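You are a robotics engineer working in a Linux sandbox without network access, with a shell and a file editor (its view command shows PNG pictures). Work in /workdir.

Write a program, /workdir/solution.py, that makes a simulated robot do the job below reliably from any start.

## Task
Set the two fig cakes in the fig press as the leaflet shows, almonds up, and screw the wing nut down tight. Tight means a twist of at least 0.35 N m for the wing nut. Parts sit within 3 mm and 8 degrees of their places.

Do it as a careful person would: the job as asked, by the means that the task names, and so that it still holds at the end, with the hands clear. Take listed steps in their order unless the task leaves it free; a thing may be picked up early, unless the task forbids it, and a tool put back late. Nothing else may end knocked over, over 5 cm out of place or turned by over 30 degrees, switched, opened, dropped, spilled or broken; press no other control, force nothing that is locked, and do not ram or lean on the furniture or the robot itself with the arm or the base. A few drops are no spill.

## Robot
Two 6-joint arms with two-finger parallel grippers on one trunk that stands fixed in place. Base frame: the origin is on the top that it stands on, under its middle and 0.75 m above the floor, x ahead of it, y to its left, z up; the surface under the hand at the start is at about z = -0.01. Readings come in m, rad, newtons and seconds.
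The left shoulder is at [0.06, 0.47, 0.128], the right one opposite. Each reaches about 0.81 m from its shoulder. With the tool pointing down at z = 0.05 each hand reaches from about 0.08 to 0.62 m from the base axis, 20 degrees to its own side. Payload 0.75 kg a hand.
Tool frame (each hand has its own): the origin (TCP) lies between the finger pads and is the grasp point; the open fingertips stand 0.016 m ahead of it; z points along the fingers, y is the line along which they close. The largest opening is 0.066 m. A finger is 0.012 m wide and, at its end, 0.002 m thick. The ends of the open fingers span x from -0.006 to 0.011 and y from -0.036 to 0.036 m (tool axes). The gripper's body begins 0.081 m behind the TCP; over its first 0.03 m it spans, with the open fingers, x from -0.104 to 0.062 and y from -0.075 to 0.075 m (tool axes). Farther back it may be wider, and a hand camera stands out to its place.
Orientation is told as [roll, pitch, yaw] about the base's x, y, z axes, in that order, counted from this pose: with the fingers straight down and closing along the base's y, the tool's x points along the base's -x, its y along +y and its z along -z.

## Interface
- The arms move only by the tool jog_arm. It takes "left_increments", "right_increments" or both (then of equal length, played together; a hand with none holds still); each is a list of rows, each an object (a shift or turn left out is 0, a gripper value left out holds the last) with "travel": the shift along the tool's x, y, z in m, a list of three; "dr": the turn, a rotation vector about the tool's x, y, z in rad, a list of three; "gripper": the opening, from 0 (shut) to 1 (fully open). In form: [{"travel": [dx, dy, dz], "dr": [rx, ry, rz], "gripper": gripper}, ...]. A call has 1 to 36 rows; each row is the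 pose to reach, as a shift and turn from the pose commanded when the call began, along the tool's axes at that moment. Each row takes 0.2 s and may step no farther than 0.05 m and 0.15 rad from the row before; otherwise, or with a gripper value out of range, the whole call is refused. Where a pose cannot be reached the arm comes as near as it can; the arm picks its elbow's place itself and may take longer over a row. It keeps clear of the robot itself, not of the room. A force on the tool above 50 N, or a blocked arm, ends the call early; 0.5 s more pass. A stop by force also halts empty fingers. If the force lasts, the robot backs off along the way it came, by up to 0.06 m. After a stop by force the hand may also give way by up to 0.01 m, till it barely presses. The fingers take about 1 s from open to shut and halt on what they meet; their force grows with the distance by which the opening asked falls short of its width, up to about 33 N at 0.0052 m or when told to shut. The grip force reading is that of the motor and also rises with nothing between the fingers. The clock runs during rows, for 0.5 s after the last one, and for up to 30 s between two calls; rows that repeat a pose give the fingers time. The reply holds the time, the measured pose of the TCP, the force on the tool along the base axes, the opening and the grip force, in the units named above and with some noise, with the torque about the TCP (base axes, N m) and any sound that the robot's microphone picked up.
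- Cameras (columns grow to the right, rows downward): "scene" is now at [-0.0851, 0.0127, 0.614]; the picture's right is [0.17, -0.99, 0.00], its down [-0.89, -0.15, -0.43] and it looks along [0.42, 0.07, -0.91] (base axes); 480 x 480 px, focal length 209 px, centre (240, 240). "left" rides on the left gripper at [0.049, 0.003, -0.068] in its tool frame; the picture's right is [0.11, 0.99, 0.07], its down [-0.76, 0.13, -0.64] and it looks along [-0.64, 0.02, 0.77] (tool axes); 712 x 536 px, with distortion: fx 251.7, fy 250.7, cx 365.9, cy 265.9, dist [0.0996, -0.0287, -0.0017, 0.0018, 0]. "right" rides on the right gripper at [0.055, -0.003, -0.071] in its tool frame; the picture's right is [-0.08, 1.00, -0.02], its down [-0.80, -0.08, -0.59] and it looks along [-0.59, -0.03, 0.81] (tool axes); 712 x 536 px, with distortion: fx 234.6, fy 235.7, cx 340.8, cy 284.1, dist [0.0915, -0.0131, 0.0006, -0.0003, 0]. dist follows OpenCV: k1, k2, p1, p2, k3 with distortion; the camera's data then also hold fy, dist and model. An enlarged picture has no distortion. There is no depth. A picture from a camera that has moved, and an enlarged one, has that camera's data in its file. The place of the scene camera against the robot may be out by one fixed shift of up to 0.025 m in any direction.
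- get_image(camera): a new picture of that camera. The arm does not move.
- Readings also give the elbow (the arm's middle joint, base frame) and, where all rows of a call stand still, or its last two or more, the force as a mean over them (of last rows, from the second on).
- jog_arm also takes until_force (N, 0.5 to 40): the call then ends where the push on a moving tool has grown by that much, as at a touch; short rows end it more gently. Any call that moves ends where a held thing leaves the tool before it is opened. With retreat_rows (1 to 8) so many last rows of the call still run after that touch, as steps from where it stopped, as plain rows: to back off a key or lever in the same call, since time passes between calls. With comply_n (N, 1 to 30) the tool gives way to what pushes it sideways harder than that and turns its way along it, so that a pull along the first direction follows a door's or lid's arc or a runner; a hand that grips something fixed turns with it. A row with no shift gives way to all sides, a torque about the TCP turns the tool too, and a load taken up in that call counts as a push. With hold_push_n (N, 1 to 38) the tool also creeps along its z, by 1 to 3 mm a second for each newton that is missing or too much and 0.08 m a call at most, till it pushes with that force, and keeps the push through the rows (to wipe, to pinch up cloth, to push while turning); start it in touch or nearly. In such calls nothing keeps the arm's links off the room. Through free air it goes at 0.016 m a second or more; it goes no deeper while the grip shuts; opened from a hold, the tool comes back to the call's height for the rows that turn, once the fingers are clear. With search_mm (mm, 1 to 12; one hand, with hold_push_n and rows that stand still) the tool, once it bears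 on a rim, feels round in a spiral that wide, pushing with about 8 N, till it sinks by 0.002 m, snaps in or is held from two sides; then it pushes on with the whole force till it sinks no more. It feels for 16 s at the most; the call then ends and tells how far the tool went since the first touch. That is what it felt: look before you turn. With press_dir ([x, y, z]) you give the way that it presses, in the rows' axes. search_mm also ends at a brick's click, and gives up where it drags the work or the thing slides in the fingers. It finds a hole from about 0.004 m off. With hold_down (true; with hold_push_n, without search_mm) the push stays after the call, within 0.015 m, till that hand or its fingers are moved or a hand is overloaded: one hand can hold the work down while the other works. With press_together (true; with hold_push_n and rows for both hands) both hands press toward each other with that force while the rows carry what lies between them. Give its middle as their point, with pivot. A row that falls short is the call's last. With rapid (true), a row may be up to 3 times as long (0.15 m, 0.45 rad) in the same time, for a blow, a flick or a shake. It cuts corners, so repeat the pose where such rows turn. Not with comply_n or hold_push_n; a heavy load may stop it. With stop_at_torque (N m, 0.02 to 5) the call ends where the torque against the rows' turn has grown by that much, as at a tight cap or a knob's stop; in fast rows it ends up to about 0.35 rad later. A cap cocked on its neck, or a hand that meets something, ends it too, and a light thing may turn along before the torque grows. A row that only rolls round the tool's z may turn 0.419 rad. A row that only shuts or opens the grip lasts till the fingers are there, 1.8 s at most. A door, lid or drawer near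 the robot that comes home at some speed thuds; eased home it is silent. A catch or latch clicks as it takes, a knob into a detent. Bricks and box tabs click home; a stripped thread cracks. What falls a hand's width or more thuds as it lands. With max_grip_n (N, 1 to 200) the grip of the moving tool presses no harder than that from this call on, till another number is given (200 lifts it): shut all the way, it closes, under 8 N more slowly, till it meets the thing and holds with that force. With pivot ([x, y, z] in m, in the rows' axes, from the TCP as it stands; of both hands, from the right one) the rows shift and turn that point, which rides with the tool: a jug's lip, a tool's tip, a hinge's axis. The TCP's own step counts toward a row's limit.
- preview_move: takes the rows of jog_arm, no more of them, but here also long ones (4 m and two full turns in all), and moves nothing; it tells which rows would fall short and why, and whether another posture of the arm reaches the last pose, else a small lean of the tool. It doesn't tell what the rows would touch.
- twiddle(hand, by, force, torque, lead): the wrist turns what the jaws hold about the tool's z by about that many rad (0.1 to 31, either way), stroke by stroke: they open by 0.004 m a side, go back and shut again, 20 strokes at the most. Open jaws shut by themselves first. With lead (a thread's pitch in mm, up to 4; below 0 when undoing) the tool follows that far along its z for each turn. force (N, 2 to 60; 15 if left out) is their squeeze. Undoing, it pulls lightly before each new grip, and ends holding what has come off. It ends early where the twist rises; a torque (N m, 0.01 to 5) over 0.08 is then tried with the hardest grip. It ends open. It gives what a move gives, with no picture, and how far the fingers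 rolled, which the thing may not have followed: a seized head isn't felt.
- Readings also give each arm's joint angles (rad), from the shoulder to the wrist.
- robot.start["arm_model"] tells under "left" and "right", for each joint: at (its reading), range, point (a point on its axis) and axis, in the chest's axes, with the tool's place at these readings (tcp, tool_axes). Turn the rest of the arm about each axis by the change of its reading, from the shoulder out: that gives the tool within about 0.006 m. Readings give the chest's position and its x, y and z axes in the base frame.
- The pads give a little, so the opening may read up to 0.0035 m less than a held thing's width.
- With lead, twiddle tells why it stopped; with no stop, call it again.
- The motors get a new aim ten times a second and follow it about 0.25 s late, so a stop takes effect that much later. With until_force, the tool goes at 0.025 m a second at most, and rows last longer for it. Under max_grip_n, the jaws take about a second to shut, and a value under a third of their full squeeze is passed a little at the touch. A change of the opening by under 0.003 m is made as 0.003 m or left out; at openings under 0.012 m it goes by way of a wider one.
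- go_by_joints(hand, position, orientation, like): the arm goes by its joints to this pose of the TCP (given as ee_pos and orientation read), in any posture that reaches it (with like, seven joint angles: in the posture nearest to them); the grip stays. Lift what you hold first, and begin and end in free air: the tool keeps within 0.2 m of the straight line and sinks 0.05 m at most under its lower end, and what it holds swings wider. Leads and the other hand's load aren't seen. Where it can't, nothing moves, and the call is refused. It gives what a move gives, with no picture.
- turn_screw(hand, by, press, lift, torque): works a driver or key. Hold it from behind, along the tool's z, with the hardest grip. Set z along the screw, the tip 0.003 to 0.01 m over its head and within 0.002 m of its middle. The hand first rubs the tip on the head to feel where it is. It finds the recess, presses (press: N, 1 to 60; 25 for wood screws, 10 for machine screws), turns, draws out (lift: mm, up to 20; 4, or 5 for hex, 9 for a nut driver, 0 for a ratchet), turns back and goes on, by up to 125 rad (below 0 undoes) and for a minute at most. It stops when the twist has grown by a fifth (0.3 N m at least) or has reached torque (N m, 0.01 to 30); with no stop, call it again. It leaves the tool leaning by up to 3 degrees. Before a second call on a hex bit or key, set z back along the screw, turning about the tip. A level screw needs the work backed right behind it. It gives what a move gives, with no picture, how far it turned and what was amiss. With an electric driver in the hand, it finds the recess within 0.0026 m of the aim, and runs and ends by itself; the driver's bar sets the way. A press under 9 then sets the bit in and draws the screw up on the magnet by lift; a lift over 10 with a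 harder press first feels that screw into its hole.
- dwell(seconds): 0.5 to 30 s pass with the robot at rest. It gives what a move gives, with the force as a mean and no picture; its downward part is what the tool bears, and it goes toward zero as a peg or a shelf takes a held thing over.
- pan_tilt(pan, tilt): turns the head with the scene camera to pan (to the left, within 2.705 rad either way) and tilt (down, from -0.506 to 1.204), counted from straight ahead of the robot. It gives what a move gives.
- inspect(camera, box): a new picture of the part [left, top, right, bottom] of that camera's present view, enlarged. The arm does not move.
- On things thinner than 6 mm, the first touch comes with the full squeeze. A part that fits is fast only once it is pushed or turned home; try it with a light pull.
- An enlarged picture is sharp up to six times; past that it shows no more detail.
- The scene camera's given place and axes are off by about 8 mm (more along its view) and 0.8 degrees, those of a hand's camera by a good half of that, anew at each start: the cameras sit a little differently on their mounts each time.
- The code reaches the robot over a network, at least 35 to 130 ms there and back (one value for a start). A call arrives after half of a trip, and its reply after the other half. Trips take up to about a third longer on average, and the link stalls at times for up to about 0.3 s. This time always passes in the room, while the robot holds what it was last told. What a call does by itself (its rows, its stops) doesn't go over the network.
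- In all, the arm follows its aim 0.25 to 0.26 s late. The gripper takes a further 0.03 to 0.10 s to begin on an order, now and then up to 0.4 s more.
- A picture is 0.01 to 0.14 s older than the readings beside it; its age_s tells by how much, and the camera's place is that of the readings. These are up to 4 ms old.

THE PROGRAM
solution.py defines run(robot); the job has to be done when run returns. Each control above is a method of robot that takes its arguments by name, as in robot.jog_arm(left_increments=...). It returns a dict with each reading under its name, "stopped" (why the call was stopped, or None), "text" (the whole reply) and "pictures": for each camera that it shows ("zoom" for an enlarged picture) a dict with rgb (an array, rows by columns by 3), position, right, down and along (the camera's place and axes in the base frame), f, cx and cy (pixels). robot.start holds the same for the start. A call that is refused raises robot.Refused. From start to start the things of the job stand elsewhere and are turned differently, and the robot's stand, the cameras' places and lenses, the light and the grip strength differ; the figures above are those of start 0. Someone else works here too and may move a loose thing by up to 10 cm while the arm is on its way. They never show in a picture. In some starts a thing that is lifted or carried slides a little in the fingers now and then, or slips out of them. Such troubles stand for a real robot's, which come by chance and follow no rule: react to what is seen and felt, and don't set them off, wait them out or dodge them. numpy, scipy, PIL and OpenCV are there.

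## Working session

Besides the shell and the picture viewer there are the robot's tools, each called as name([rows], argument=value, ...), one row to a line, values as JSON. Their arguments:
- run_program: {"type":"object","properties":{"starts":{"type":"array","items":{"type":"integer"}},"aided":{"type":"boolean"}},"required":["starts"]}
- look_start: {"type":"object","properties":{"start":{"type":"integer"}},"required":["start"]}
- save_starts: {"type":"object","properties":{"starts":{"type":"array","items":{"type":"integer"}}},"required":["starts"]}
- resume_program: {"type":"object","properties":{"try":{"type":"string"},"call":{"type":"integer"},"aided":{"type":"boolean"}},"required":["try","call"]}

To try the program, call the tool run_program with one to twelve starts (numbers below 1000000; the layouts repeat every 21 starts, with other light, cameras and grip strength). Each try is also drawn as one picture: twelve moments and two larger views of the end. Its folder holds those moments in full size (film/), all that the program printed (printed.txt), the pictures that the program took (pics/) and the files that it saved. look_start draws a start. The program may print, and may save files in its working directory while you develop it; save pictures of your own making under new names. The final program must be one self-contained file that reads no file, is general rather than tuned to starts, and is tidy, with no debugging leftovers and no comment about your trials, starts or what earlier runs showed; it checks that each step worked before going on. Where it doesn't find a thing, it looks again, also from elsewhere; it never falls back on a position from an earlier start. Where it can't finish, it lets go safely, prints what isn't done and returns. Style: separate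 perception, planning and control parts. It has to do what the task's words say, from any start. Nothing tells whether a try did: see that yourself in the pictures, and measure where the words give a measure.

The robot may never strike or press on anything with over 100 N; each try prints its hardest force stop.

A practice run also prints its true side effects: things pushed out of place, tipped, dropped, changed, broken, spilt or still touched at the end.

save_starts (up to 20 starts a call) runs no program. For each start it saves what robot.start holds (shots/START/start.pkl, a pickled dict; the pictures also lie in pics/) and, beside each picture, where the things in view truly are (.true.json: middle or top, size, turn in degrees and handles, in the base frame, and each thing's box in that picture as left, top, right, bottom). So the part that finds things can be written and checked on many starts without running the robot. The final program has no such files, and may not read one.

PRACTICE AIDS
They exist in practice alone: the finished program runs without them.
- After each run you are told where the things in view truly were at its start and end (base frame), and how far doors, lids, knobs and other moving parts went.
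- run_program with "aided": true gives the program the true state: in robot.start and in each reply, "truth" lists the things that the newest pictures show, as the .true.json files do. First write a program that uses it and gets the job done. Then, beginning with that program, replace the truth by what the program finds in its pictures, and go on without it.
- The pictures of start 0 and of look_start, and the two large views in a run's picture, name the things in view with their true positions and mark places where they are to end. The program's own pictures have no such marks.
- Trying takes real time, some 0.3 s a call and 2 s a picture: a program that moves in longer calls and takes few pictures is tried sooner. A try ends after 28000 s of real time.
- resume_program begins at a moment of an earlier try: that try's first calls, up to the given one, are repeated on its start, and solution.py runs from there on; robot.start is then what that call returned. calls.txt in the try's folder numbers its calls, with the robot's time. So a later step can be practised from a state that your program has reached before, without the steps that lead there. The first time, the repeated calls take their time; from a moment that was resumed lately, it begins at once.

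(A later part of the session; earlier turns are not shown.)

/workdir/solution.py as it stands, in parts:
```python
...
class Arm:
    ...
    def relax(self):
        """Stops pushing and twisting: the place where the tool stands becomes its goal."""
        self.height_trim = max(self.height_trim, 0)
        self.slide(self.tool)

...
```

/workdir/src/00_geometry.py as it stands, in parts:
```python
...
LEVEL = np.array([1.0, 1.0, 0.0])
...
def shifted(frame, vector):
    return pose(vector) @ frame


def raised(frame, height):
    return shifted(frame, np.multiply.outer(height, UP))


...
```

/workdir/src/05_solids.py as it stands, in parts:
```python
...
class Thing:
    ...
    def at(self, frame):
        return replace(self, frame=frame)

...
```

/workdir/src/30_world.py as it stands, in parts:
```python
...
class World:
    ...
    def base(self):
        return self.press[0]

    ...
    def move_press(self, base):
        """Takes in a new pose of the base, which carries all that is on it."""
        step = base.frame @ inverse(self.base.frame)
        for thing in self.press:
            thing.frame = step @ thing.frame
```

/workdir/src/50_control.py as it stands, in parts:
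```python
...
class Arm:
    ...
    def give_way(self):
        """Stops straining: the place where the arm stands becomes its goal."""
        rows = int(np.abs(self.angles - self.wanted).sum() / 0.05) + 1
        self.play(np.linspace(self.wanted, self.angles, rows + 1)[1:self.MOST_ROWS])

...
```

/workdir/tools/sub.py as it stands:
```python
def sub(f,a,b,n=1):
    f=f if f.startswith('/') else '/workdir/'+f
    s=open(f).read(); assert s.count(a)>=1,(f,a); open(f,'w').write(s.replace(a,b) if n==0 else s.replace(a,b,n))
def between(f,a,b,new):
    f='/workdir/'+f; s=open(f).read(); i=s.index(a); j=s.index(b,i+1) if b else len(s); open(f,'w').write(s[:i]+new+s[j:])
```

```bash
cd /workdir && ls && cat build.sh && wc -l src/*.py && grep -n "relax" src/*.py && python3 tools/lint.py
```

```text
__pycache__
build.sh
exp
pics
runs
shots
solution.py
src
src_bak_019
start0
tools
#!/bin/bash
cd /workdir; cat src/*.py "$@" > solution.py; python3 -m py_compile solution.py
   152 src/00_geometry.py
   152 src/05_solids.py
    82 src/10_parts.py
   266 src/20_views.py
   133 src/25_fit.py
    83 src/27_search.py
   157 src/30_world.py
   332 src/40_plan.py
    56 src/45_leaflet.py
   245 src/50_control.py
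    68 src/55_cameras.py
   208 src/60_skills.py
   166 src/70_press.py
   154 src/80_job.py
  2254 total
src/60_skills.py:204:            arm.relax()
unknown attr relax 1930
lines 2254 long [2030]
```

```bash
cd /workdir && cat src/50_control.py
```

```text
# ======================================================================================
# Control: one arm
# ======================================================================================

class Arm:
    """Moves one arm to true poses, making up for its errors, its sag and its friction.

    Each joint is aimed past its wanted angle by its sag and, in the way that it moves, its
    friction. What error the readings still show is trimmed out: in height by the whole arm,
    sideways by the wrist alone, whose joints stick least.
    """

    MOST_ROWS = 36
    STIFFNESS = np.array([43, 265, 227, 10, 37, 10])  # N m per rad

    def __init__(self, robot, hand):
        self.robot, self.hand = robot, hand
        self.told = self.kin = Kinematics(robot.start["arm_model"][hand], robot.start["chest position"])
        self.load, self.held_width, self.mishaps = None, 0.0, 0
        self.parked = False
        self.last_heights = 0.0, 0.0
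        self._read(robot.start)
        self._start_afresh()

    def _read(self, reply):
        self.reply = reply
        rotation = Rotation.from_euler("xyz", self.reading("orientation")).as_matrix() @ TOOL_DOWN
        self.angles = self.told.solve(pose(self.reading("ee_pos"), rotation))

    def _start_afresh(self):
        """Takes it that the robot holds the arm where it stands, as it does after a stop."""
        self.wanted = self.angles
        self.way, self.wrist_trim, self.height_trim, self.push = np.zeros(6), np.zeros(6), 0.0, 0.0
        self.aim = self._aim_for(self.angles)

    def reading(self, name):
        return np.array(self.reply[f"{self.hand}_{name}"])

    @property
    def tool(self):
        return self.kin.tool(self.angles)

    @property
    def goal(self):
        """The true pose that the tool was last sent to."""
        return self.kin.tool(self.wanted)

    @property
    def width(self):
        return float(self.reading("grip_width"))

    def hold(self, load):
        """Takes note of a thing in the fingers, given in the tool's frame."""
        self.load, self.held_width, self.mishaps = load, self.width, 0

    def grasp(self):
        return Grasp(inverse(self.load.frame), self.width)

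    def _check_load(self):
        if self.load and self.width < 0.5 * self.held_width:
            lost, self.load = self.load, None
            raise Trouble(f"the {lost.kind} slipped out of the {self.hand} hand")

    def riders(self):
        """The hand and its load, in the tool's frame."""
        return [Thing("hand", hand_shape(self.width), pose())] + [self.load] * (self.load is not None)

    def points(self):
        """Points all over the hand and its load, in the tool's frame."""
        return np.vstack([hand_points(self.width)] + [
            load.outward(skin(load.solids, 12) / MM) for load in self.riders()[1:]])

    def _aim_for(self, wanted):
        self.way = np.clip(self.way + (wanted - self.wanted) / 0.002, -1, 1)
        self.wanted = wanted
        tool = self.told.tool(wanted)
        lever = np.linalg.norm((tool[:3, 3] - 0.15 * tool[:3, 2] - self.told.shoulder)[:2])
        sag = np.array([0, -38 * lever, -10, 0, 0, 0]) * 1e-3
        friction = np.array([2, 26 * lever, 5, 0.5, 1.5, 1.5]) * 1e-3
        trimmed = self.told.solve(raised(tool, self.height_trim))
        trimmed = wanted if np.isnan(trimmed).any() else trimmed
        sinks = (tool[2, 3] - self.told.tool(wanted + 1e-4 * np.eye(6))[:, 2, 3]) / 1e-4
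        return trimmed + sag + self.way * friction + self.wrist_trim + self.push * sinks / self.STIFFNESS

    def _call(self, control, **arguments):
        try:
            self._read(getattr(self.robot, control)(**arguments))
        except self.robot.Refused as refusal:
            raise Trouble(f"the {self.hand} arm refused: {refusal}") from refusal

    def _jog(self, rows, **options):
        self._call("jog_arm", **{f"{self.hand}_increments": rows}, **options)

    def play(self, path, **options):
        """Runs through joint angles, one to a row; tells why the call was stopped, if it was."""
        begin, self.parked = inverse(self.told.tool(self.aim)), False
        aims = np.array([self._aim_for(wanted) for wanted in path])
        self._jog([{"travel": step[:3, 3].tolist(), "dr": turn_vector(step[:3, :3]).tolist()}
                   for step in begin @ self.told.tool(aims)], **options)
        self.aim = aims[-1]
        if self.reply["stopped"]:
            self._start_afresh()
        self._check_load()
        return self.reply["stopped"]

    def jump(self, target):
        """Goes through free air by the robot's own planner; after that the aim is known exactly."""
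        self._start_afresh()
        self.aim = self._aim_for(self.kin.solve(target))
        told = self.told.tool(self.aim)
        orientation = Rotation.from_matrix(told[:3, :3] @ TOOL_DOWN).as_euler("xyz")
        self._call("go_by_joints", hand=self.hand, position=told[:3, 3].tolist(),
                   orientation=orientation.tolist())

    def follow(self, path, pace=0.03):
        """Goes along a list of joint angles, easing in and out; pace is the longest row."""
        self.last_heights = self.goal[2, 3], self.tool[2, 3]
        path = np.vstack([self.wanted, path])
        tools = self.kin.tool(path)
        steps = inverse(tools[:-1]) @ tools[1:]
        effort = np.maximum(np.linalg.norm(steps[:, :3, 3], axis=1) / pace,
                            np.linalg.norm(turn_vector(steps[:, :3, :3]), axis=1) / 0.11)
        along = np.concatenate([[0], np.cumsum(effort + 1e-9)])
        calls = int(along[-1] // (self.MOST_ROWS - 4)) + 1
        for begin, end in itertools.pairwise(np.linspace(0, along[-1], calls + 1)):
            count = int(np.ceil(end - begin + min(2, end - begin)))
            speed = np.minimum(np.minimum(np.arange(count), np.arange(count)[::-1]) + 1, 3)
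            marks = begin + (end - begin) * np.cumsum(speed) / speed.sum()
            stopped = self.play(np.stack([np.interp(marks, along, column) for column in path.T], axis=1))
            if stopped or np.linalg.norm(self.miss()) > 25 * MM:
                self.give_way()
                raise Trouble(f"the {self.hand} arm was stopped: {stopped or 'it fell short'}")

    def swing(self, target):
        """Turns all joints evenly until the tool is at a pose."""
        self.follow(np.linspace(self.wanted, self.kin.solve(target), 13)[1:], pace=0.035)

    def slide(self, target, pace=0.012):
        """Goes straight to a pose."""
        step = inverse(self.goal) @ target
        shares = np.linspace(0, 1, 13)[1:, None]
        turns = Rotation.from_rotvec(shares * turn_vector(step[:3, :3])).as_matrix()
        path = self.kin.solve(self.goal @ pose(shares * step[:3, 3], turns))
        if self.kin.spare(path).min() < 0:
            raise Trouble(f"the {self.hand} arm does not reach")
        self.follow(path, pace)

    def miss(self):
        return self.goal[:3, 3] - self.tool[:3, 3]

    def held_up(self):
        """Whether something keeps the tool from sinking; friction alone shows as a smaller force."""
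        lag = -self.miss()[2]
        return lag > 7 * MM or (lag > 2 * MM and self.reading("force")[2] > 8)

    def trim(self, sideways=0.7, upward=0.7):
        """Takes a share of the present miss into the aim of the moves to come.

        A tool that has run ahead in height, and only waits for its goal, needs no trim.
        """
        sent, gone = self.goal[2, 3] - self.last_heights[0], self.tool[2, 3] - self.last_heights[1]
        if abs(gone) < 0.5 * MM and self.miss()[2] * sent < 0:
            upward = 0.0
        swings = (self.kin.tool(self.angles + 1e-4 * np.eye(6)[3:5])[:, :3, 3] - self.tool[:3, 3]) / 1e-4
        change = np.linalg.solve(np.vstack([swings, UP]).T, self.miss() * (sideways, sideways, upward))
        self.wrist_trim[3:5] = np.clip(self.wrist_trim[3:5] + change[:2], -0.03, 0.03)
        self.height_trim = np.clip(self.height_trim + change[2], -15 * MM, 15 * MM)

    def approach(self, target, free, within=0.5 * MM):
        """Comes down to a pose in ever shorter steps, trimming after each.

        Above the height `free` over the pose nothing can be in the way; below, it feels for that.
        """
        gap = max(self.goal[2, 3] - target[2, 3], free + 10 * MM)
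        self.slide(raised(target, gap))
        for _ in range(60):
            guarded = gap <= free + 1e-6
            aligned = np.linalg.norm(self.miss()[:2]) < within
            if not guarded:
                gap = max(free, gap - np.clip((gap - free) / 2, 4 * MM, 25 * MM))
            else:
                gap = max(0, gap - (4 * MM if aligned or gap > 7 * MM else 1 * MM))
            self.slide(raised(target, gap))
            if guarded and self.held_up():
                raise Trouble(f"something is in the way of the {self.hand} hand")
            self.trim()
            if gap == 0:
                return

    def press_down(self, target, gentle=0.0):
        """Sinks toward a pose until it is there or is held up; tells how high over it the tool is."""
        start = self.goal[2, 3] - target[2, 3]
        gap = start
        while gap > 0:
            gap = max(0, gap - (2 * MM if start - gap < gentle else 4 * MM))
            self.slide(raised(target, gap))
            if self.held_up():
                break
            self.trim(sideways=0.4, upward=0.3 * (self.reading("force")[2] < 5))
        return self.tool[2, 3] - target[2, 3]

    def rise(self, height):
        """Goes straight up, in short steps at first."""
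        start = self.goal
        for gap in (*[gap for gap in np.array([3, 7, 13, 22, 35, 50]) * MM if gap < height], height):
            self.slide(raised(start, gap))
            self.trim(sideways=0.5, upward=0.3)

    def settle(self, target):
        """Makes a small move, and trims until the tool stands there."""
        for _ in range(4):
            self.slide(target)
            if np.linalg.norm(self.miss() * (1, 1, 0.5)) < 0.6 * MM:
                break
            self.trim(upward=0.5)

    def twist(self, angle, advance=0.0, **options):
        """Turns the tool about its z, while it advances along it; tells whether it was stopped."""
        shares = np.linspace(0, 1, int(abs(angle) / 0.125) + 2)[1:]
        steps = pose(np.outer(shares, advance * UP), about(2, shares * angle))
        return bool(self.play(self.kin.solve(self.goal @ steps), **options))

    def give_way(self):
        """Stops straining: the place where the arm stands becomes its goal."""
        rows = int(np.abs(self.angles - self.wanted).sum() / 0.05) + 1
        self.play(np.linspace(self.wanted, self.angles, rows + 1)[1:self.MOST_ROWS])

    def push_down(self, force):
        """Bears down with a force from now on, and with none sideways."""
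        for self.push in np.linspace(self.push, force, 4)[1:]:
            if self.play([self.wanted]):
                raise Trouble(f"the {self.hand} arm was stopped")

    def rest(self, seconds=0.5):
        self._call("dwell", seconds=seconds)
        self._check_load()

    def open_to(self, width):
        self._jog([{"gripper": float(np.clip(width / OPENING, 0, 1))}] * 2)
        self.load = None

    def grip(self, force):
        self._jog([{"gripper": 0.0}] * 4, max_grip_n=force)
```

```bash
cd /workdir && cat src/70_press.py
```

```text
# ======================================================================================
# Control: putting parts into the press
# ======================================================================================

class Fitter(Worker):
    """Guides a held part into its seat, and sees whether it sits there."""

    def aim_at_seat(self, arm, place):
        """Looks at what will guide the load, and tells the seat as this arm's camera sees it."""
        world = self.world
        seat = place.seat(world.base)
        tool = raised(self.tool_for(arm, seat), 20 * MM)
        if place.kind == "mould":
            views = self.look(arm, replace(world.base, solids=boss(place.x)), tool, 45 * MM)
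            world.move_press(self.refit(world.base, views, freedom(1.5 * MM, 1 * MM, yaw=0.5 * DEG)))
            return place.seat(world.base)
        if place.x:
            guide = min((thing for thing in world.press if thing.kind == "mould"),
                        key=lambda thing: np.linalg.norm(thing.position - seat.frame[:3, 3]))
            meant = guide.at(replace(PLACES[0], x=place.x).seat(world.base).frame)
        else:
            guide = meant = replace(world.base, kind="stud", solids=STUD_TIP)
        found = self.refit(guide, self.look(arm, guide, tool), freedom(1.5 * MM, 1 * MM))
        return replace(seat, frame=shifted(seat.frame, found.middle() - meant.middle()))

    def present(self, arm, place):
        """Brings the load just over what guides it; tells its seat, and the tool's pose to let go at."""
        seat = self.aim_at_seat(arm, place)
        for last in (False, True):
            tool = self.tool_for(arm, seat)
            entry = raised(tool, seat.entry - self.fall(arm, tool, seat))
            self.travel(arm, raised(entry, 20 * MM))
            if not last:
                self.see_load(arm)
        arm.approach(raised(entry, 1.5 * MM), free=7 * MM, within=0.4 * MM)
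        return seat, tool

    def insert(self, arm, place):
        for _ in range(3):
            seat, tool = self.present(arm, place)
            beyond = 1.5 * MM * (self.fall(arm, tool, seat) < 0.5 * MM)
            if arm.press_down(raised(tool, -beyond), gentle=8 * MM) < 5.5 * MM:
                thing = self.let_go(arm)
                thing.frame = shifted(thing.frame, thing.at(seat.frame).middle() - thing.middle())
                self.travel(arm, arm.goal)
                return self.check(arm, thing, seat, arm.goal)
            self.back_out(arm)
        raise Trouble(f"the {place.kind} did not go in")

    def check(self, arm, thing, seat, tool):
        """Looks, from near a tool pose, whether a loose part sits in its seat or has stuck over it."""
        arm.open_to(OPENING)
        views = self.look(arm, thing, tool, 20 * MM)
        try:
            found = self.recognise(thing, views, freedom(1 * MM, 1.5 * MM, 1.5 * DEG, 3 * DEG))
        except Trouble:
            doubt = freedom(1.5 * MM, 3 * MM, 8 * DEG, 10 * DEG)
            turns = pose(rotation=about(2, np.arange(0, PERIODS[thing.kind] or 0.1, 30 * DEG)))
            guesses = [thing.at(raised(thing.frame @ spin, height)) for spin in turns
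                       for height in np.arange(0, seat.entry + 5 * MM, 7 * MM)]
            found = self.recognise(best_fit(guesses, views, doubt, self.neighbours(thing)), views, doubt / 2, thing)
        thing.frame = found.frame
        if not seat.holds(thing):
            raise Trouble(f"the {thing.kind} does not sit in its place")
        self.world.loose.remove(thing)
        self.world.press.append(thing)


class Screwer(Fitter):
    """Runs the wing nut down and tightens it."""

    # Readings of the twist, in N m. They take in the wrist's own friction, and the stack under
    # the nut settles, so they lie well over the twist that counts as tight.
    SEATED, ENOUGH, HELD, AIM = 0.15, 0.55, 0.78, 0.95
    PUSH = 26

    @staticmethod
    def nut_tool(arm, nut):
        """The upright pose around the nut's hub from which the wrist has room to turn it."""
        hub = pose(nut.outward((0, 0, 9.5)) + PAD[2] * UP, about(2, yaw_of(nut.frame)) @ TOOL_DOWN)
        roll = arm.kin.solve(hub)[5]
        return hub @ pose(rotation=about(2, wrap(roll + 1.15, np.pi) - 1.15 - roll))

    def see_nut(self, nut, views, doubt):
        """The nut as pictures show it, also where it has not turned along with the fingers."""
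        doubt, others = np.vstack([doubt, freedom(yaw=8 * DEG)]), self.neighbours(nut)
        turned = best_fit(map(nut.at, nut.frame @ pose(rotation=about(2, np.arange(0, 180, 15) * DEG))),
                          views, doubt, others)
        expected = best_fit([nut], views, doubt, others)
        return self.refit(turned if turned.quality > expected.quality + 0.03 else expected, views, doubt / 2, nut)

    def find_nut(self, arm, nut):
        """Looks at the nut from above; where it has shifted, so has the whole press."""
        views = self.look(arm, nut, raised(self.nut_tool(arm, nut), 45 * MM), 20 * MM)
        found = self.see_nut(nut, views, freedom(3 * MM, 1.5 * MM))
        self.world.move_press(self.world.base.at(shifted(self.world.base.frame, (found.position - nut.position) * LEVEL)))
        nut.frame = found.frame

    def screw(self, arm, nut):
        """Screws the nut down tight, and sees whether it has got down to the washer."""
        arm.open_to(OPENING)
        self.find_nut(arm, nut)
        for _ in range(4):
            self.travel(arm, raised(self.nut_tool(arm, nut), 40 * MM))
            arm.approach(self.nut_tool(arm, nut), free=27 * MM)
            try:
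                self.run_down(arm, nut)
                tight = self.tighten(arm)
            finally:
                arm.give_way()
                arm.push_down(0)
                arm.open_to(OPENING)
            arm.rise(35 * MM)
            self.find_nut(arm, nut)
            if tight and self.world.base.inward(nut.position)[2] < NUT_DOWN + 4:
                return
        raise Trouble("the nut does not get tight")

    def run_down(self, arm, nut):
        """Turns the nut, in half turns, until it bears; its wings pass between the open fingers."""
        for _ in range(20):
            arm.grip(GRIP_FORCES["nut"])
            if not 12 * MM < arm.width < 24 * MM:
                raise Trouble("the fingers did not close on the nut")
            start = arm.angles[5]
            bears = arm.twist(1.4 - start, 2 * MM, stop_at_torque=self.SEATED)
            turned = arm.angles[5] - start
            nut.frame = nut.frame @ pose(-turned / (2 * np.pi) * PITCH * UP, about(2, -turned))
            if bears:
                return
            arm.open_to(OPENING)
            if arm.twist(arm.kin.solve(self.nut_tool(arm, nut))[5] - arm.wanted[5], stop_at_torque=0.1):
                raise Trouble("the open fingers met the nut")
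            found = self.see_nut(nut, [self.glance(arm, nut)], freedom(1 * MM, 0.7 * MM))
            nut.frame = shifted(found.frame, -np.clip(found.position - nut.position, -1 * MM, 1 * MM))
            arm.settle(self.nut_tool(arm, nut))
        raise Trouble("the nut does not come to bear")

    def press_yaw(self, arm):
        """How far the press is seen to be turned from where it is known to stand."""
        bar = next(thing for thing in self.world.press if thing.kind == "bar")
        found = fit(bar, [self.glance(arm, bar)], freedom(level=2 * MM, yaw=4 * DEG), self.neighbours(bar))
        return wrap(yaw_of(found.frame) - yaw_of(bar.frame))

    def tighten(self, arm):
        """Turns on in small steps, pushing down so that the press stays put; tells whether the twist held."""
        arm.grip(200)
        arm.push_down(self.PUSH)
        yaw, strained, twists = self.press_yaw(arm), 0.0, []
        while arm.wanted[5] < 2.9:
            if arm.reading("wrist_torque")[2] > self.AIM:
                arm.rest(1.5)
                if arm.reading("wrist_torque")[2] > self.HELD:
                    return True
            twists.append(arm.reading("wrist_torque")[2])
            if strained > 7 * DEG:
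                strained = 0.0
                if abs(self.press_yaw(arm) - yaw) > 4 * DEG:
                    return np.median(twists[-3:]) > self.ENOUGH
            before = arm.angles[5]
            if arm.twist(np.clip((self.AIM - twists[-1]) * 6, 1, 4) * DEG):
                break
            strained += (arm.angles[5] - before) * (twists[-1] > 0.3)
        return False
```

```bash
cd /workdir && cat src/60_skills.py src/80_job.py
```

```text
# ======================================================================================
# Control: looking at, taking and leaving parts
# ======================================================================================

GRIP_FORCES = {"mould": 25, "cake": 4.5, "follower": 25, "bar": 200, "spring": 20, "washer": 20, "nut": 25}


class Worker:
    """Both arms, the cameras and what is known of the table."""

    def __init__(self, robot):
        self.arms = {hand: Arm(robot, hand) for hand in HANDS}
        self.cameras = Cameras(robot)
        self.world = None

    def planner(self, thing):
        return Planner(self.world, {hand: arm.kin for hand, arm in self.arms.items()}, thing)

    def park(self, arm):
        if arm.parked:
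            return
        home = pose(arm.kin.shoulder * LEVEL + (0.18, 0, 0.33), TOOL_DOWN)
        if self.world:
            self.travel(arm, home)
        else:
            out = (arm.tool[:3, 3] - arm.kin.shoulder) * LEVEL
            back = min(0.3 - np.linalg.norm(out), 0) * unit(out)
            arm.slide(raised(shifted(arm.tool, back), 0.33 - arm.tool[2, 3]), pace=0.03)
        arm.jump(home)
        arm.parked = True

    def take_turn(self, hand):
        """Gets the other arm out of the way."""
        for arm in self.arms.values():
            if arm.hand != hand:
                self.park(arm)
        return self.arms[hand]

    def travel(self, arm, tool, relief=None):
        arm.wrist_trim[:], arm.height_trim = 0, max(arm.height_trim, 0)
        arm.follow(route(arm.kin, arm.wanted, tool, relief or Relief(self.world), arm.points()))

    def calibrate(self, tiles):
        calibration = Calibration({hand: arm.told for hand, arm in self.arms.items()}, tiles)
        for hand, arm in self.arms.items():
            arm.open_to(OPENING)
            shots = []
            for posture in CALIBRATION_POSTURES:
                arm.swing(lookout(arm.kin, *posture))
                arm.rest()
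                shots.append((arm.angles, self.cameras.picture(hand)))
            self.park(arm)
            if calibration.add(hand, shots) < 5:
                raise Trouble(f"the {hand} hand's camera could not be calibrated")
        calibration.polish()
        self.cameras.calibration = calibration
        for hand, arm in self.arms.items():
            arm.kin = calibration.true_arm(hand)

    def neighbours(self, thing):
        return [other for other in self.world.things if other is not thing and other.kind in (*HOLDS, "base")
                and np.linalg.norm(other.middle() - thing.middle()) < 0.2]

    @staticmethod
    def with_riders(arm, views):
        for view in views:
            view.riders = [rider.at(arm.tool @ rider.frame) for rider in arm.riders()]
        return views

    def glance(self, arm, thing, border=12 * MM):
        """A picture of a thing from where the hand is."""
        return self.with_riders(arm, [self.cameras.close_up(arm, thing.corners(), border)])[0]

    def look(self, arm, thing, tool, border=12 * MM):
        """Pictures of a thing from places near a tool pose."""
        relief, views = Relief(self.world), []
        for place in viewpoints(arm.kin, tool, self.cameras.on_hand(arm.hand), thing, arm.riders(),
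                                self.neighbours(thing), relief, arm.points()):
            self.travel(arm, place, relief)
            views.append(self.glance(arm, thing, border))
        return views

    def refit(self, thing, views, doubt, known=None, may_lean=False):
        """The thing as pictures show it; a much wider doubt is tried too, and kept if it fits better.

        Where the thing is only a guess at a known one, that one is given too.
        """
        others = self.neighbours(known or thing)
        found = fit(thing, views, doubt, others)
        if found.quality < 0.6:
            wide = np.vstack([2.5 * doubt, freedom(tilt=7 * DEG * may_lean)])
            strayed = fit(thing, views, wide, others)
            if strayed.quality > found.quality + 0.06:
                found = fit(strayed, views, wide / 3, others)
        latest = found if len(views) == 1 else fit(found, views[-1:], freedom(level=0.3 * MM), others, points=150)
        if found.quality < 0.33 or latest.quality < 0.25:
            raise Trouble(f"the {thing.kind} is not where it was expected")
        return found

    def recognise(self, thing, views, doubt, known=None):
        """Refits a part that may lean or, if it is a cake, lie the other way up."""
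        found = self.refit(thing, views, doubt, known, may_lean=True)
        if thing.kind == "cake":
            found = self.refit(with_almonds(found, views), views, doubt / 2, known or thing)
        return found

    def locate(self, arm, thing, tool):
        """Finds a loose part exactly, by the camera of the hand that is to take it at a tool pose."""
        doubt = np.vstack([freedom(level=2 * MM, height=1 * MM, yaw=3 * DEG),
                           along_sight(thing, self.cameras.calibration.scene_camera, 4 * MM)])
        arm.open_to(OPENING)
        views = self.look(arm, thing, raised(tool, 45 * MM), 20 * MM)
        try:
            thing.frame = self.recognise(thing, views, doubt).frame
        except Trouble:
            self.world.doubt(thing)
            raise

    def see_load(self, arm):
        """Finds how the load sits in the fingers now."""
        view = self.cameras.close_up(arm, carry(arm.tool, arm.load.corners()), 10 * MM)
        squash = (arm.width / MM + 0.6) / (CAKE_WIDTH * arm.load.scale) if arm.load.kind == "cake" else 1.0
        view.frame = stretched(self.cameras.calibration.mount(arm.hand), np.array([1, min(squash, 1), 1]))
        view.riders = [Thing("hand", hand_shape(arm.width / min(squash, 1)), pose())]
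        doubt = np.diag([1 * MM, 0.3 * MM, 0.6 * MM, 0.5 * DEG, 2 * DEG, 0.7 * DEG, 0])[:6]
        found = fit(arm.load, [view], doubt)
        slipped = fit(arm.load, [view], doubt * [[4], [1], [8], [2], [6], [2]])
        if slipped.quality > found.quality + 0.04:
            found = fit(slipped, [view], doubt)
        if found.quality < 0.42:
            swivels = pose(PAD, about(1, np.arange(-75, 76, 15) * DEG)) @ pose(-PAD) @ arm.load.frame
            swivelled = fit(best_fit(map(arm.load.at, swivels), [view], 4 * doubt), [view], doubt)
            found = swivelled if swivelled.quality > found.quality + 0.08 else found
        if found.quality < 0.3:
            raise Trouble(f"the {found.kind} is not seen in the {arm.hand} hand")
        arm.load = found

    def take(self, arm, thing, grasp):
        tool = thing.frame @ grasp.frame
        over = thing.corners()[:, 2].max() - carry(tool, hand_points(grasp.opening))[:, 2].min()
        self.travel(arm, raised(tool, over + 15 * MM))
        thing.frame = self.refit(thing, [self.glance(arm, thing)], freedom(level=0.7 * MM)).frame
        tool = thing.frame @ grasp.frame
        arm.open_to(grasp.opening)
        arm.approach(tool, free=over + 3 * MM)
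        arm.grip(GRIP_FORCES[thing.kind])
        if not 0.9 * grasp.width - 3.5 * MM < arm.width < grasp.width + 3 * MM:
            arm.open_to(grasp.opening)
            raise Trouble(f"the fingers did not close on the {thing.kind}")
        arm.hold(thing.at(shifted(inverse(arm.tool) @ thing.frame, (0, -(inverse(arm.tool) @ tool)[1, 3], 0))))
        self.world.loose.remove(thing)
        arm.rise(20 * MM)
        self.see_load(arm)

    def back_out(self, arm):
        """Rises until the hand and its load are clear of everything."""
        arm.rest()
        lift = Relief(self.world).travel_lift(arm.goal, arm.points())
        if lift > 1 * MM:
            arm.rise(lift)

    def tool_for(self, arm, seat):
        """The tool's pose that leaves the load at a seat, or as near over it as the hand can come."""
        roomy = replace(seat, drop=seat.drop + 2 * MM)
        return self.planner(arm.load.at(seat.frame)).best_tool(arm.hand, roomy, arm.grasp())

    @staticmethod
    def fall(arm, tool, seat):
        return arm.load.at(tool @ arm.load.frame).middle()[2] - arm.load.at(seat.frame).middle()[2]

    def let_go(self, arm):
        """Opens the fingers, and tells where the load then is."""
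        thing = arm.load.at(arm.tool @ arm.load.frame)
        if arm.miss()[2] < -1.5 * MM:
            arm.height_trim -= arm.miss()[2] + 0.5 * MM
            arm.slide(arm.goal)
        arm.open_to(min(arm.width + 13 * MM, OPENING))
        self.world.loose.append(thing)
        arm.rise(25 * MM)
        return thing

    def set_down(self, arm, seat):
        """Leaves the load on the table."""
        self.travel(arm, raised(self.tool_for(arm, seat), 20 * MM))
        self.see_load(arm)
        tool = self.tool_for(arm, seat)
        self.travel(arm, raised(tool, 20 * MM))
        arm.approach(raised(tool, 5 * MM), free=3 * MM, within=2 * MM)
        fall, frame = self.fall(arm, tool, seat), tool @ arm.load.frame
        arm.press_down(raised(tool, -1.5 * MM * (fall < 0.5 * MM)), gentle=10 * MM)
        self.let_go(arm).frame = raised(frame, -fall)


    def put_away(self, arm):
        """Leaves the load on the table; by feel alone if it cannot be placed by sight."""
        try:
            self.set_down(arm, self.planner(arm.load).place_near(arm.hand, arm.tool, arm.grasp()))
        except Trouble:
            self.back_out(arm)
        if arm.load:
            tool = self.planner(arm.load).open_ground(arm.hand)
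            self.travel(arm, raised(tool, 0.1))
            arm.press_down(tool)
            arm.relax()
            arm.open_to(OPENING)
            arm.rise(0.07)


# ======================================================================================
# The job
# ======================================================================================

class Job(Screwer):
    SETBACKS = 14

    def __init__(self, robot):
        super().__init__(robot)
        self.tight = False

    def open_places(self):
        """The places of the press that are still to be filled, in the leaflet's order."""
        return PLACES[max(len(self.world.press) - 1, 0):] if self.world else PLACES

    def loads(self):
        return [arm.load for arm in self.arms.values() if arm.load]

    def nearest_arm(self, point):
        return self.take_turn(min(HANDS, key=lambda hand: np.linalg.norm(self.arms[hand].kin.shoulder - point)))

    def prepare(self):
        """Calibrates the arms and the cameras, and finds everything on the table."""
        self.withdraw()
        whole = self.cameras.picture("scene")
        tiles = self.cameras.scene_tiles(World.AREA)
        if not self.cameras.calibration:
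            self.calibrate(tiles)
        self.cameras.from_scene([whole, *tiles])
        self.world, top = World(self.cameras.calibration.table), TopView(tiles, self.cameras.calibration.table)
        self.world.find_leaflet(whole)
        self.world.find_base(top)
        for view in self.other_views(lambda: not self.world.press):
            self.world.find_base(view)
        if not self.world.press:
            raise Trouble("the press was not found")
        self.world.survey(top)
        if self.world.missing():
            raise Trouble(f"the {self.world.missing()[0]} is not among the parts that are laid out")

    def recover(self):
        """Backs out and looks at everything anew."""
        self.withdraw()
        top = TopView(self.cameras.scene_tiles(World.AREA), self.world.table)
        self.world.keep_what_stands(top)
        self.world.find_strays(top, self.loads())
        for place in self.open_places()[:1]:
            if place.kind in self.world.missing() and not self.loads():
                self.look_into(place)
        for arm in self.arms.values():
            arm.mishaps += 1
            if arm.load and (arm.mishaps > 1 or self.world.missing(self.loads())):
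                self.put_away(arm)
        for view in self.other_views(lambda: self.world.missing(self.loads())):
            self.world.find_strays(view)

    def withdraw(self):
        for arm in self.arms.values():
            if self.world and not arm.parked:
                self.back_out(arm)
            self.park(arm)

    def look_into(self, place):
        """Looks whether a missing part has fallen into its place."""
        seat = place.seat(self.world.base)
        thing = self.world.resting(place.kind).at(seat.frame)
        arm = self.nearest_arm(thing.position)
        self.world.loose.append(thing)
        try:
            self.check(arm, thing, seat, overhead(arm.kin, thing.middle() + 0.06 * UP))
        except Trouble:
            if thing.frame is seat.frame:
                self.world.loose.remove(thing)

    def other_views(self, needed):
        """Looks over the table with the hands' cameras, which see behind things, while that is needed."""
        for (hand, arm), posture in itertools.product(self.arms.items(), LOOKOUTS):
            if needed():
                self.travel(self.take_turn(hand), lookout(arm.kin, *posture))
                arm.open_to(OPENING)
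                yield TopView(self.with_riders(arm, self.cameras.hand_tiles(arm)), self.world.table)

    def plan_move(self, thing, seat):
        """Chooses a hand, has it look closely at the part, and plans its move toward a seat."""
        try:
            move = self.planner(thing).next_move(seat)
            arm, tool, hands = self.take_turn(move.hand), thing.frame @ move.grasp.frame, [move.hand]
        except Trouble:
            arm = self.nearest_arm(thing.position)
            tool, hands = overhead(arm.kin, thing.middle()), HANDS
        self.locate(arm, thing, tool)
        return self.planner(thing).next_move(seat, hands)

    def fill(self, place):
        """Brings a part into a place of the press; where one hand cannot, by way of the table."""
        for _ in range(5):
            for arm in self.arms.values():
                if arm.load:
                    return self.insert(arm, place)
            seat = place.seat(self.world.base)
            thing = choose_part(self.world, place.kind, seat)
            move = self.plan_move(thing, seat)
            arm = self.take_turn(move.hand)
            self.take(arm, thing, move.grasp)
            if move.seat is not seat:
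                self.set_down(arm, move.seat)
        raise Trouble(f"the {place.kind} does not get to the press")

    def finish(self):
        nut = self.world.press[-1]
        self.screw(self.nearest_arm(nut.position), nut)
        self.tight = True

    def advance(self, shaken):
        if not (self.world and self.world.press):
            self.prepare()
        elif shaken:
            self.recover()
        elif self.open_places():
            self.fill(self.open_places()[0])
        else:
            self.finish()

    def work(self):
        setbacks, shaken = 0, False
        while not self.tight and setbacks < self.SETBACKS:
            try:
                self.advance(shaken)
                shaken = False
            except Trouble as trouble:
                print(f"Setback: {trouble}.")
                setbacks, shaken = setbacks + 1, True

    def leave(self):
        """Sets down what a hand still holds, gets the hands clear, and tells how the job stands."""
        try:
            self.withdraw()
            for arm in self.arms.values():
                if arm.load:
                    self.put_away(arm)
                    self.withdraw()
        except Trouble as trouble:
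            print(f"The hands may not be clear: {trouble}.")
        for place in self.open_places():
            print(f"Not done: a {place.kind} is not in the press.")
        print("Done: the press is assembled and its nut is tight." if self.tight else "Not done: the nut is not tight.")


def run(robot):
    job = Job(robot)
    try:
        job.work()
    finally:
        job.leave()
```

```bash
cd /workdir; cat exp/debug.py
```

```text
# ---- development harness ----
import pickle, time, sys, traceback, functools
np.set_printoptions(precision=1, suppress=True, linewidth=200)
DBG = dict(n=0, calls=0, depth=0, fits=[], t0=time.time())
def log(*a): print('%4d' % DBG['calls'], ' ' * DBG['depth'], *a, flush=True)
def dpose(a, b):
    return 'd=%s r=%s' % ((b.middle() - a.middle()) / MM, turn_vector(b.frame[:3, :3] @ a.frame[:3, :3].T) / DEG)
def ddraw(v, t, others):
    im = (255 * (v.rgb[..., ::-1] / 255.) ** 0.8).astype(np.uint8).copy()
    p, _ = t.outline(v.eye, max(1.0, t.radius() / MM / 25)); px, s = v.project(p)
    for o in list(others) + v.riders: s &= ~o.hides(p, v.eye)
    for u in px[s]: cv2.circle(im, tuple(int(x) for x in np.round(u * 16)), 18, (0, 255, 0), -1, cv2.LINE_AA, 4)
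    return im
def lean_view(v):
    w = copy.copy(v); w.__dict__.pop('slopes', None); w.rgb = cv2.imencode('.jpg', v.rgb, [1, 95])[1]; return w
def state(arm, tag):
    log(tag, 'tool', arm.tool[:3, 3] / MM, 'miss', arm.miss() / MM, 'q6 %.0f' % (arm.angles[5] / DEG), 'lag %.1f' % ((arm.aim - arm.angles)[5] / DEG), 'F', arm.reading('force'), 'T', arm.reading('wrist_torque').round(2).tolist(), 'w %.1f' % (arm.width / MM))
def nut_truth(robot, hand):
    r = robot.get_image(camera=hand); T = r['truth']
    T = T if isinstance(T, list) else sum((v if isinstance(v, list) else v.get('things', []) for v in T.values() if isinstance(v, (list, dict))), [])
    log('TRUTH', [(t['name'][-4:], t['centre'], t['yaw'], t['tilt'], t['foot_top_z']) for t in T if t['name'] in ('wing nut', 'press base', 'brass washer')])
def install():
    G = globals(); fit0 = fit
    def fit1(thing, views, freedom, others=(), **k):
        out = fit0(thing, views, freedom, others, **k)
        if views[0].size[0] > 500 and thing.kind != 'fingers' and not k:
            DBG['n'] += 1
            log('fit#%d %s q=%.2f %s' % (DBG['n'], thing.kind, out.quality, dpose(thing, out)))
            cv2.imwrite('f%03d.jpg' % DBG['n'], np.hstack([cv2.resize(ddraw(v, out, [o for o in others if o is not thing]), (712, 536)) for v in views]))
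            DBG['fits'].append((DBG['n'], copy.copy(thing), [lean_view(v) for v in views], freedom, [copy.copy(o) for o in others if o is not thing], copy.copy(out)))
        return out
    G['fit'] = fit1
    def wrap_(cls, name, before=None, after=None):
        if not hasattr(cls, name): return
        f = getattr(cls, name)
        def g(self, *a, **k):
            if before: log(name, before(self, *a, **k))
            DBG['depth'] += 1
            try: r = f(self, *a, **k)
            finally: DBG['depth'] -= 1
            if after: log(name, '->', after(self, r))
            return r
        setattr(cls, name, g)
    TR = []
    def trace(self, r):
        s = ' '.join('%.0f:%.1f/%.1f/%.0f' % t for t in TR); TR.clear(); return '%s | %s F=%s' % ('' if r is None else np.round(r / MM, 1), s, self.reading('force'))
    s0 = Arm.slide
    def s1(self, *a, **k):
        s0(self, *a, **k); m = self.miss() / MM; TR.append((self.goal[2, 3] / MM, np.hypot(*m[:2]), -m[2], self.reading('force')[2]))
    Arm.slide = s1
    for n in ('approach', 'press_down', 'rise', 'wiggle'): wrap_(Arm, n, None, trace)
    wrap_(Calibration, 'polish', None, lambda s, r: '%s %s %s' % ([len(s.matches[i][0]) if i in s.matches else 0 for i in range(len(s.shots))], *[s._arm_errors(h)[:6] / DEG for h in HANDS]))
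    wrap_(Arm, 'twist', None, lambda a, r: 'z %.1f miss %s q6 %.0f Fz %.0f Tz %.2f w %.1f' % (a.tool[2, 3] / MM, a.miss() / MM, a.angles[5] / DEG, a.reading('force')[2], a.reading('wrist_torque')[2], a.width / MM))
    wrap_(Arm, 'grip', None, lambda s, r: 'w=%.1f f=%s' % (s.width / MM, s.reading('finger_force')))
    wrap_(Planner, 'next_move', None, lambda s, m: '%s cost %.1f lean %.0f w %.1f to %s' % (m.hand, m.cost, np.degrees(np.arccos(-m.grasp.frame[2, 2])) * np.sign(m.grasp.frame[2, 0]), m.grasp.width / MM, m.seat.frame[:3, 3] / MM))
    wrap_(Job, 'fill', lambda s, p: '======== %s %s  t=%.0f cpu=%.0f' % (p.kind, p.x, time.time() - DBG['t0'], time.process_time()) + checkpoint(s, '%d' % DBG['calls']))
    wrap_(Job, 'finish', lambda s: checkpoint(s, '%d' % DBG['calls']), lambda s, r: 'nut at %s' % s.world.base.inward(s.world.press[-1].position))
    wrap_(Job, 'recover', lambda s: checkpoint(s, '%d' % DBG['calls']))
    wrap_(Job, 'press_yaw', None, lambda s, r: '%.1f' % (r / DEG))
    wrap_(Job, 'tighten', None, lambda s, r: r)
    wrap_(Arm, 'push_down', lambda a, f: 'Tz %.2f Fz %.0f' % (a.reading('wrist_torque')[2], a.reading('force')[2]), lambda a, r: 'Tz %.2f Fz %.0f miss %s' % (a.reading('wrist_torque')[2], a.reading('force')[2], a.miss() / MM))
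    h0 = Seat.holds
    def h1(s, t):
        e = inverse(s.frame) @ t.frame; r = h0(s, t)
        log('holds', t.kind, r, (t.middle() - t.at(s.frame).middle()) / MM, 'tilt %.1f spin %.1f' % (tilt_of(e) / DEG, wrap(yaw_of(e), np.pi) / DEG)); return r
    Seat.holds = h1
    def t1(s, *a): Exception.__init__(s, *a); log('TROUBLE', *a, ' '.join('%.0f:%.1f/%.1f/%.0f' % t for t in TR[-12:])); TR.clear()
    Trouble.__init__ = t1
    wrap_(Job, 'see_load', None, lambda s, r: [(a.load.middle() / MM, a.load.frame[:3, 2] / DEG, 'w', a.width / MM) for a in s.arms.values() if a.load])
    wrap_(Job, 'aim_at_seat', None, lambda s, r: r.frame[:3, 3] / MM)
    for n in ('prepare', 'recover'):
        wrap_(Job, n, None, lambda s, r: 'scale %.3f table %.1f ' % (s.world.scale, s.world.table / MM) + ', '.join('%s %s t%.0f q%.2f' % (t.kind, np.round(t.middle() / MM).astype(int), tilt_of(t.frame) / DEG, t.quality) for t in s.world.things[3:]))
def checkpoint(job, name, extra=None):
    j = copy.copy(job); j.arms = {h: copy.copy(a) for h, a in job.arms.items()}; j.cameras = copy.copy(job.cameras); j.cameras.robot = None
    for a in j.arms.values(): a.robot = None
    c = j.cameras.calibration = copy.copy(job.cameras.calibration); c.shots = c.matches = c.reference = None
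    c.top = View(dict(job.cameras.lenses['scene'], rgb=np.zeros((2, 2, 3))), c.top.frame)
    import io
    class P(pickle.Pickler):
        def persistent_id(self, o): return o.__name__ if isinstance(o, type) and globals().get(o.__name__) is o else None
    with open('ck_%s.pkl' % name, 'wb') as f: P(f).dump((j, [e for e in extra or () if not isinstance(e, Arm)], DBG['calls']))
    return ''
def ddump(o, name):
    class P(pickle.Pickler):
        def persistent_id(self, o): return o.__name__ if isinstance(o, type) and globals().get(o.__name__) is o else None
    with open(name, 'wb') as f: P(f).dump(o)
def dload(name):
    class U(pickle.Unpickler):
        def persistent_load(self, n): return globals()[n]
    return U(open(name, 'rb')).load()
def restore(robot, name):
    job, extra, DBG['calls'] = dload(name); job.cameras.robot = robot
    for a in job.arms.values(): a.robot = robot
    return job, extra
class Spy:
    def __init__(self, robot): self.r = robot; self.start = robot.start; self.Refused = robot.Refused; self.scene = []
    def __getattr__(self, n):
        def f(**k):
            DBG['calls'] += 1; r = getattr(self.r, n)(**k)
            if k.get('camera') == 'scene':
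                for p in r['pictures'].values(): self.scene.append((DBG['calls'], dict(p, rgb=cv2.imencode('.jpg', np.ascontiguousarray(p['rgb'], dtype=np.uint8), [1, 96])[1])))
            odd = {key: v for key, v in r.items() if v and ('sound' in key or 'heard' in key or key == 'stopped' or 'short' in key)}
            odd.update({'text': l for l in r['text'].split('\n') if n != 'get_image' and n != 'inspect' and not l.startswith(('left', 'right', 'chest', 'head', 'clock', 'stopped'))})
            if odd: log('!!', n, odd)
            return r
        return f
Job.SETBACKS = 7
def main(robot): run_plain(robot)
run_plain = run
def run(robot):
    out = sys.stdout; sys.stdout = open('out.txt', 'w'); install(); spy = Spy(robot); pickle.dump({k: v for k, v in robot.start.items() if k != 'pictures'}, open('start.pkl', 'wb'))
    try: main(spy)
    except Exception: traceback.print_exc(file=sys.stdout)
    finally:
        log('end t=%.0f cpu=%.0f' % (time.time() - DBG['t0'], time.process_time())); ddump((DBG['fits'], spy.scene), 'fits.pkl'); sys.stdout = out
        print(''.join(l[:160].rstrip() + '\n' for l in open('out.txt').readlines()[-3:]))
```

```bash
cd /workdir && python3 - <<'E'
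exec(open('tools/sub.py').read())
sub('src/60_skills.py','arm.relax()','arm.give_way()')
sub('src/60_skills.py','''raised(frame, -fall)


    def put_away''','''raised(frame, -fall)

    def put_away''')
sub('src/70_press.py','''        self.world.move_press(self.world.base.at(shifted(self.world.base.frame, (found.position - nut.position) * LEVEL)))
''','''        base = self.world.base
        self.world.move_press(base.at(shifted(base.frame, (found.position - nut.position) * LEVEL)))
''')
E
./build.sh exp/debug.py && python3 tools/lint.py
```

```text
lines 2254 long []
```

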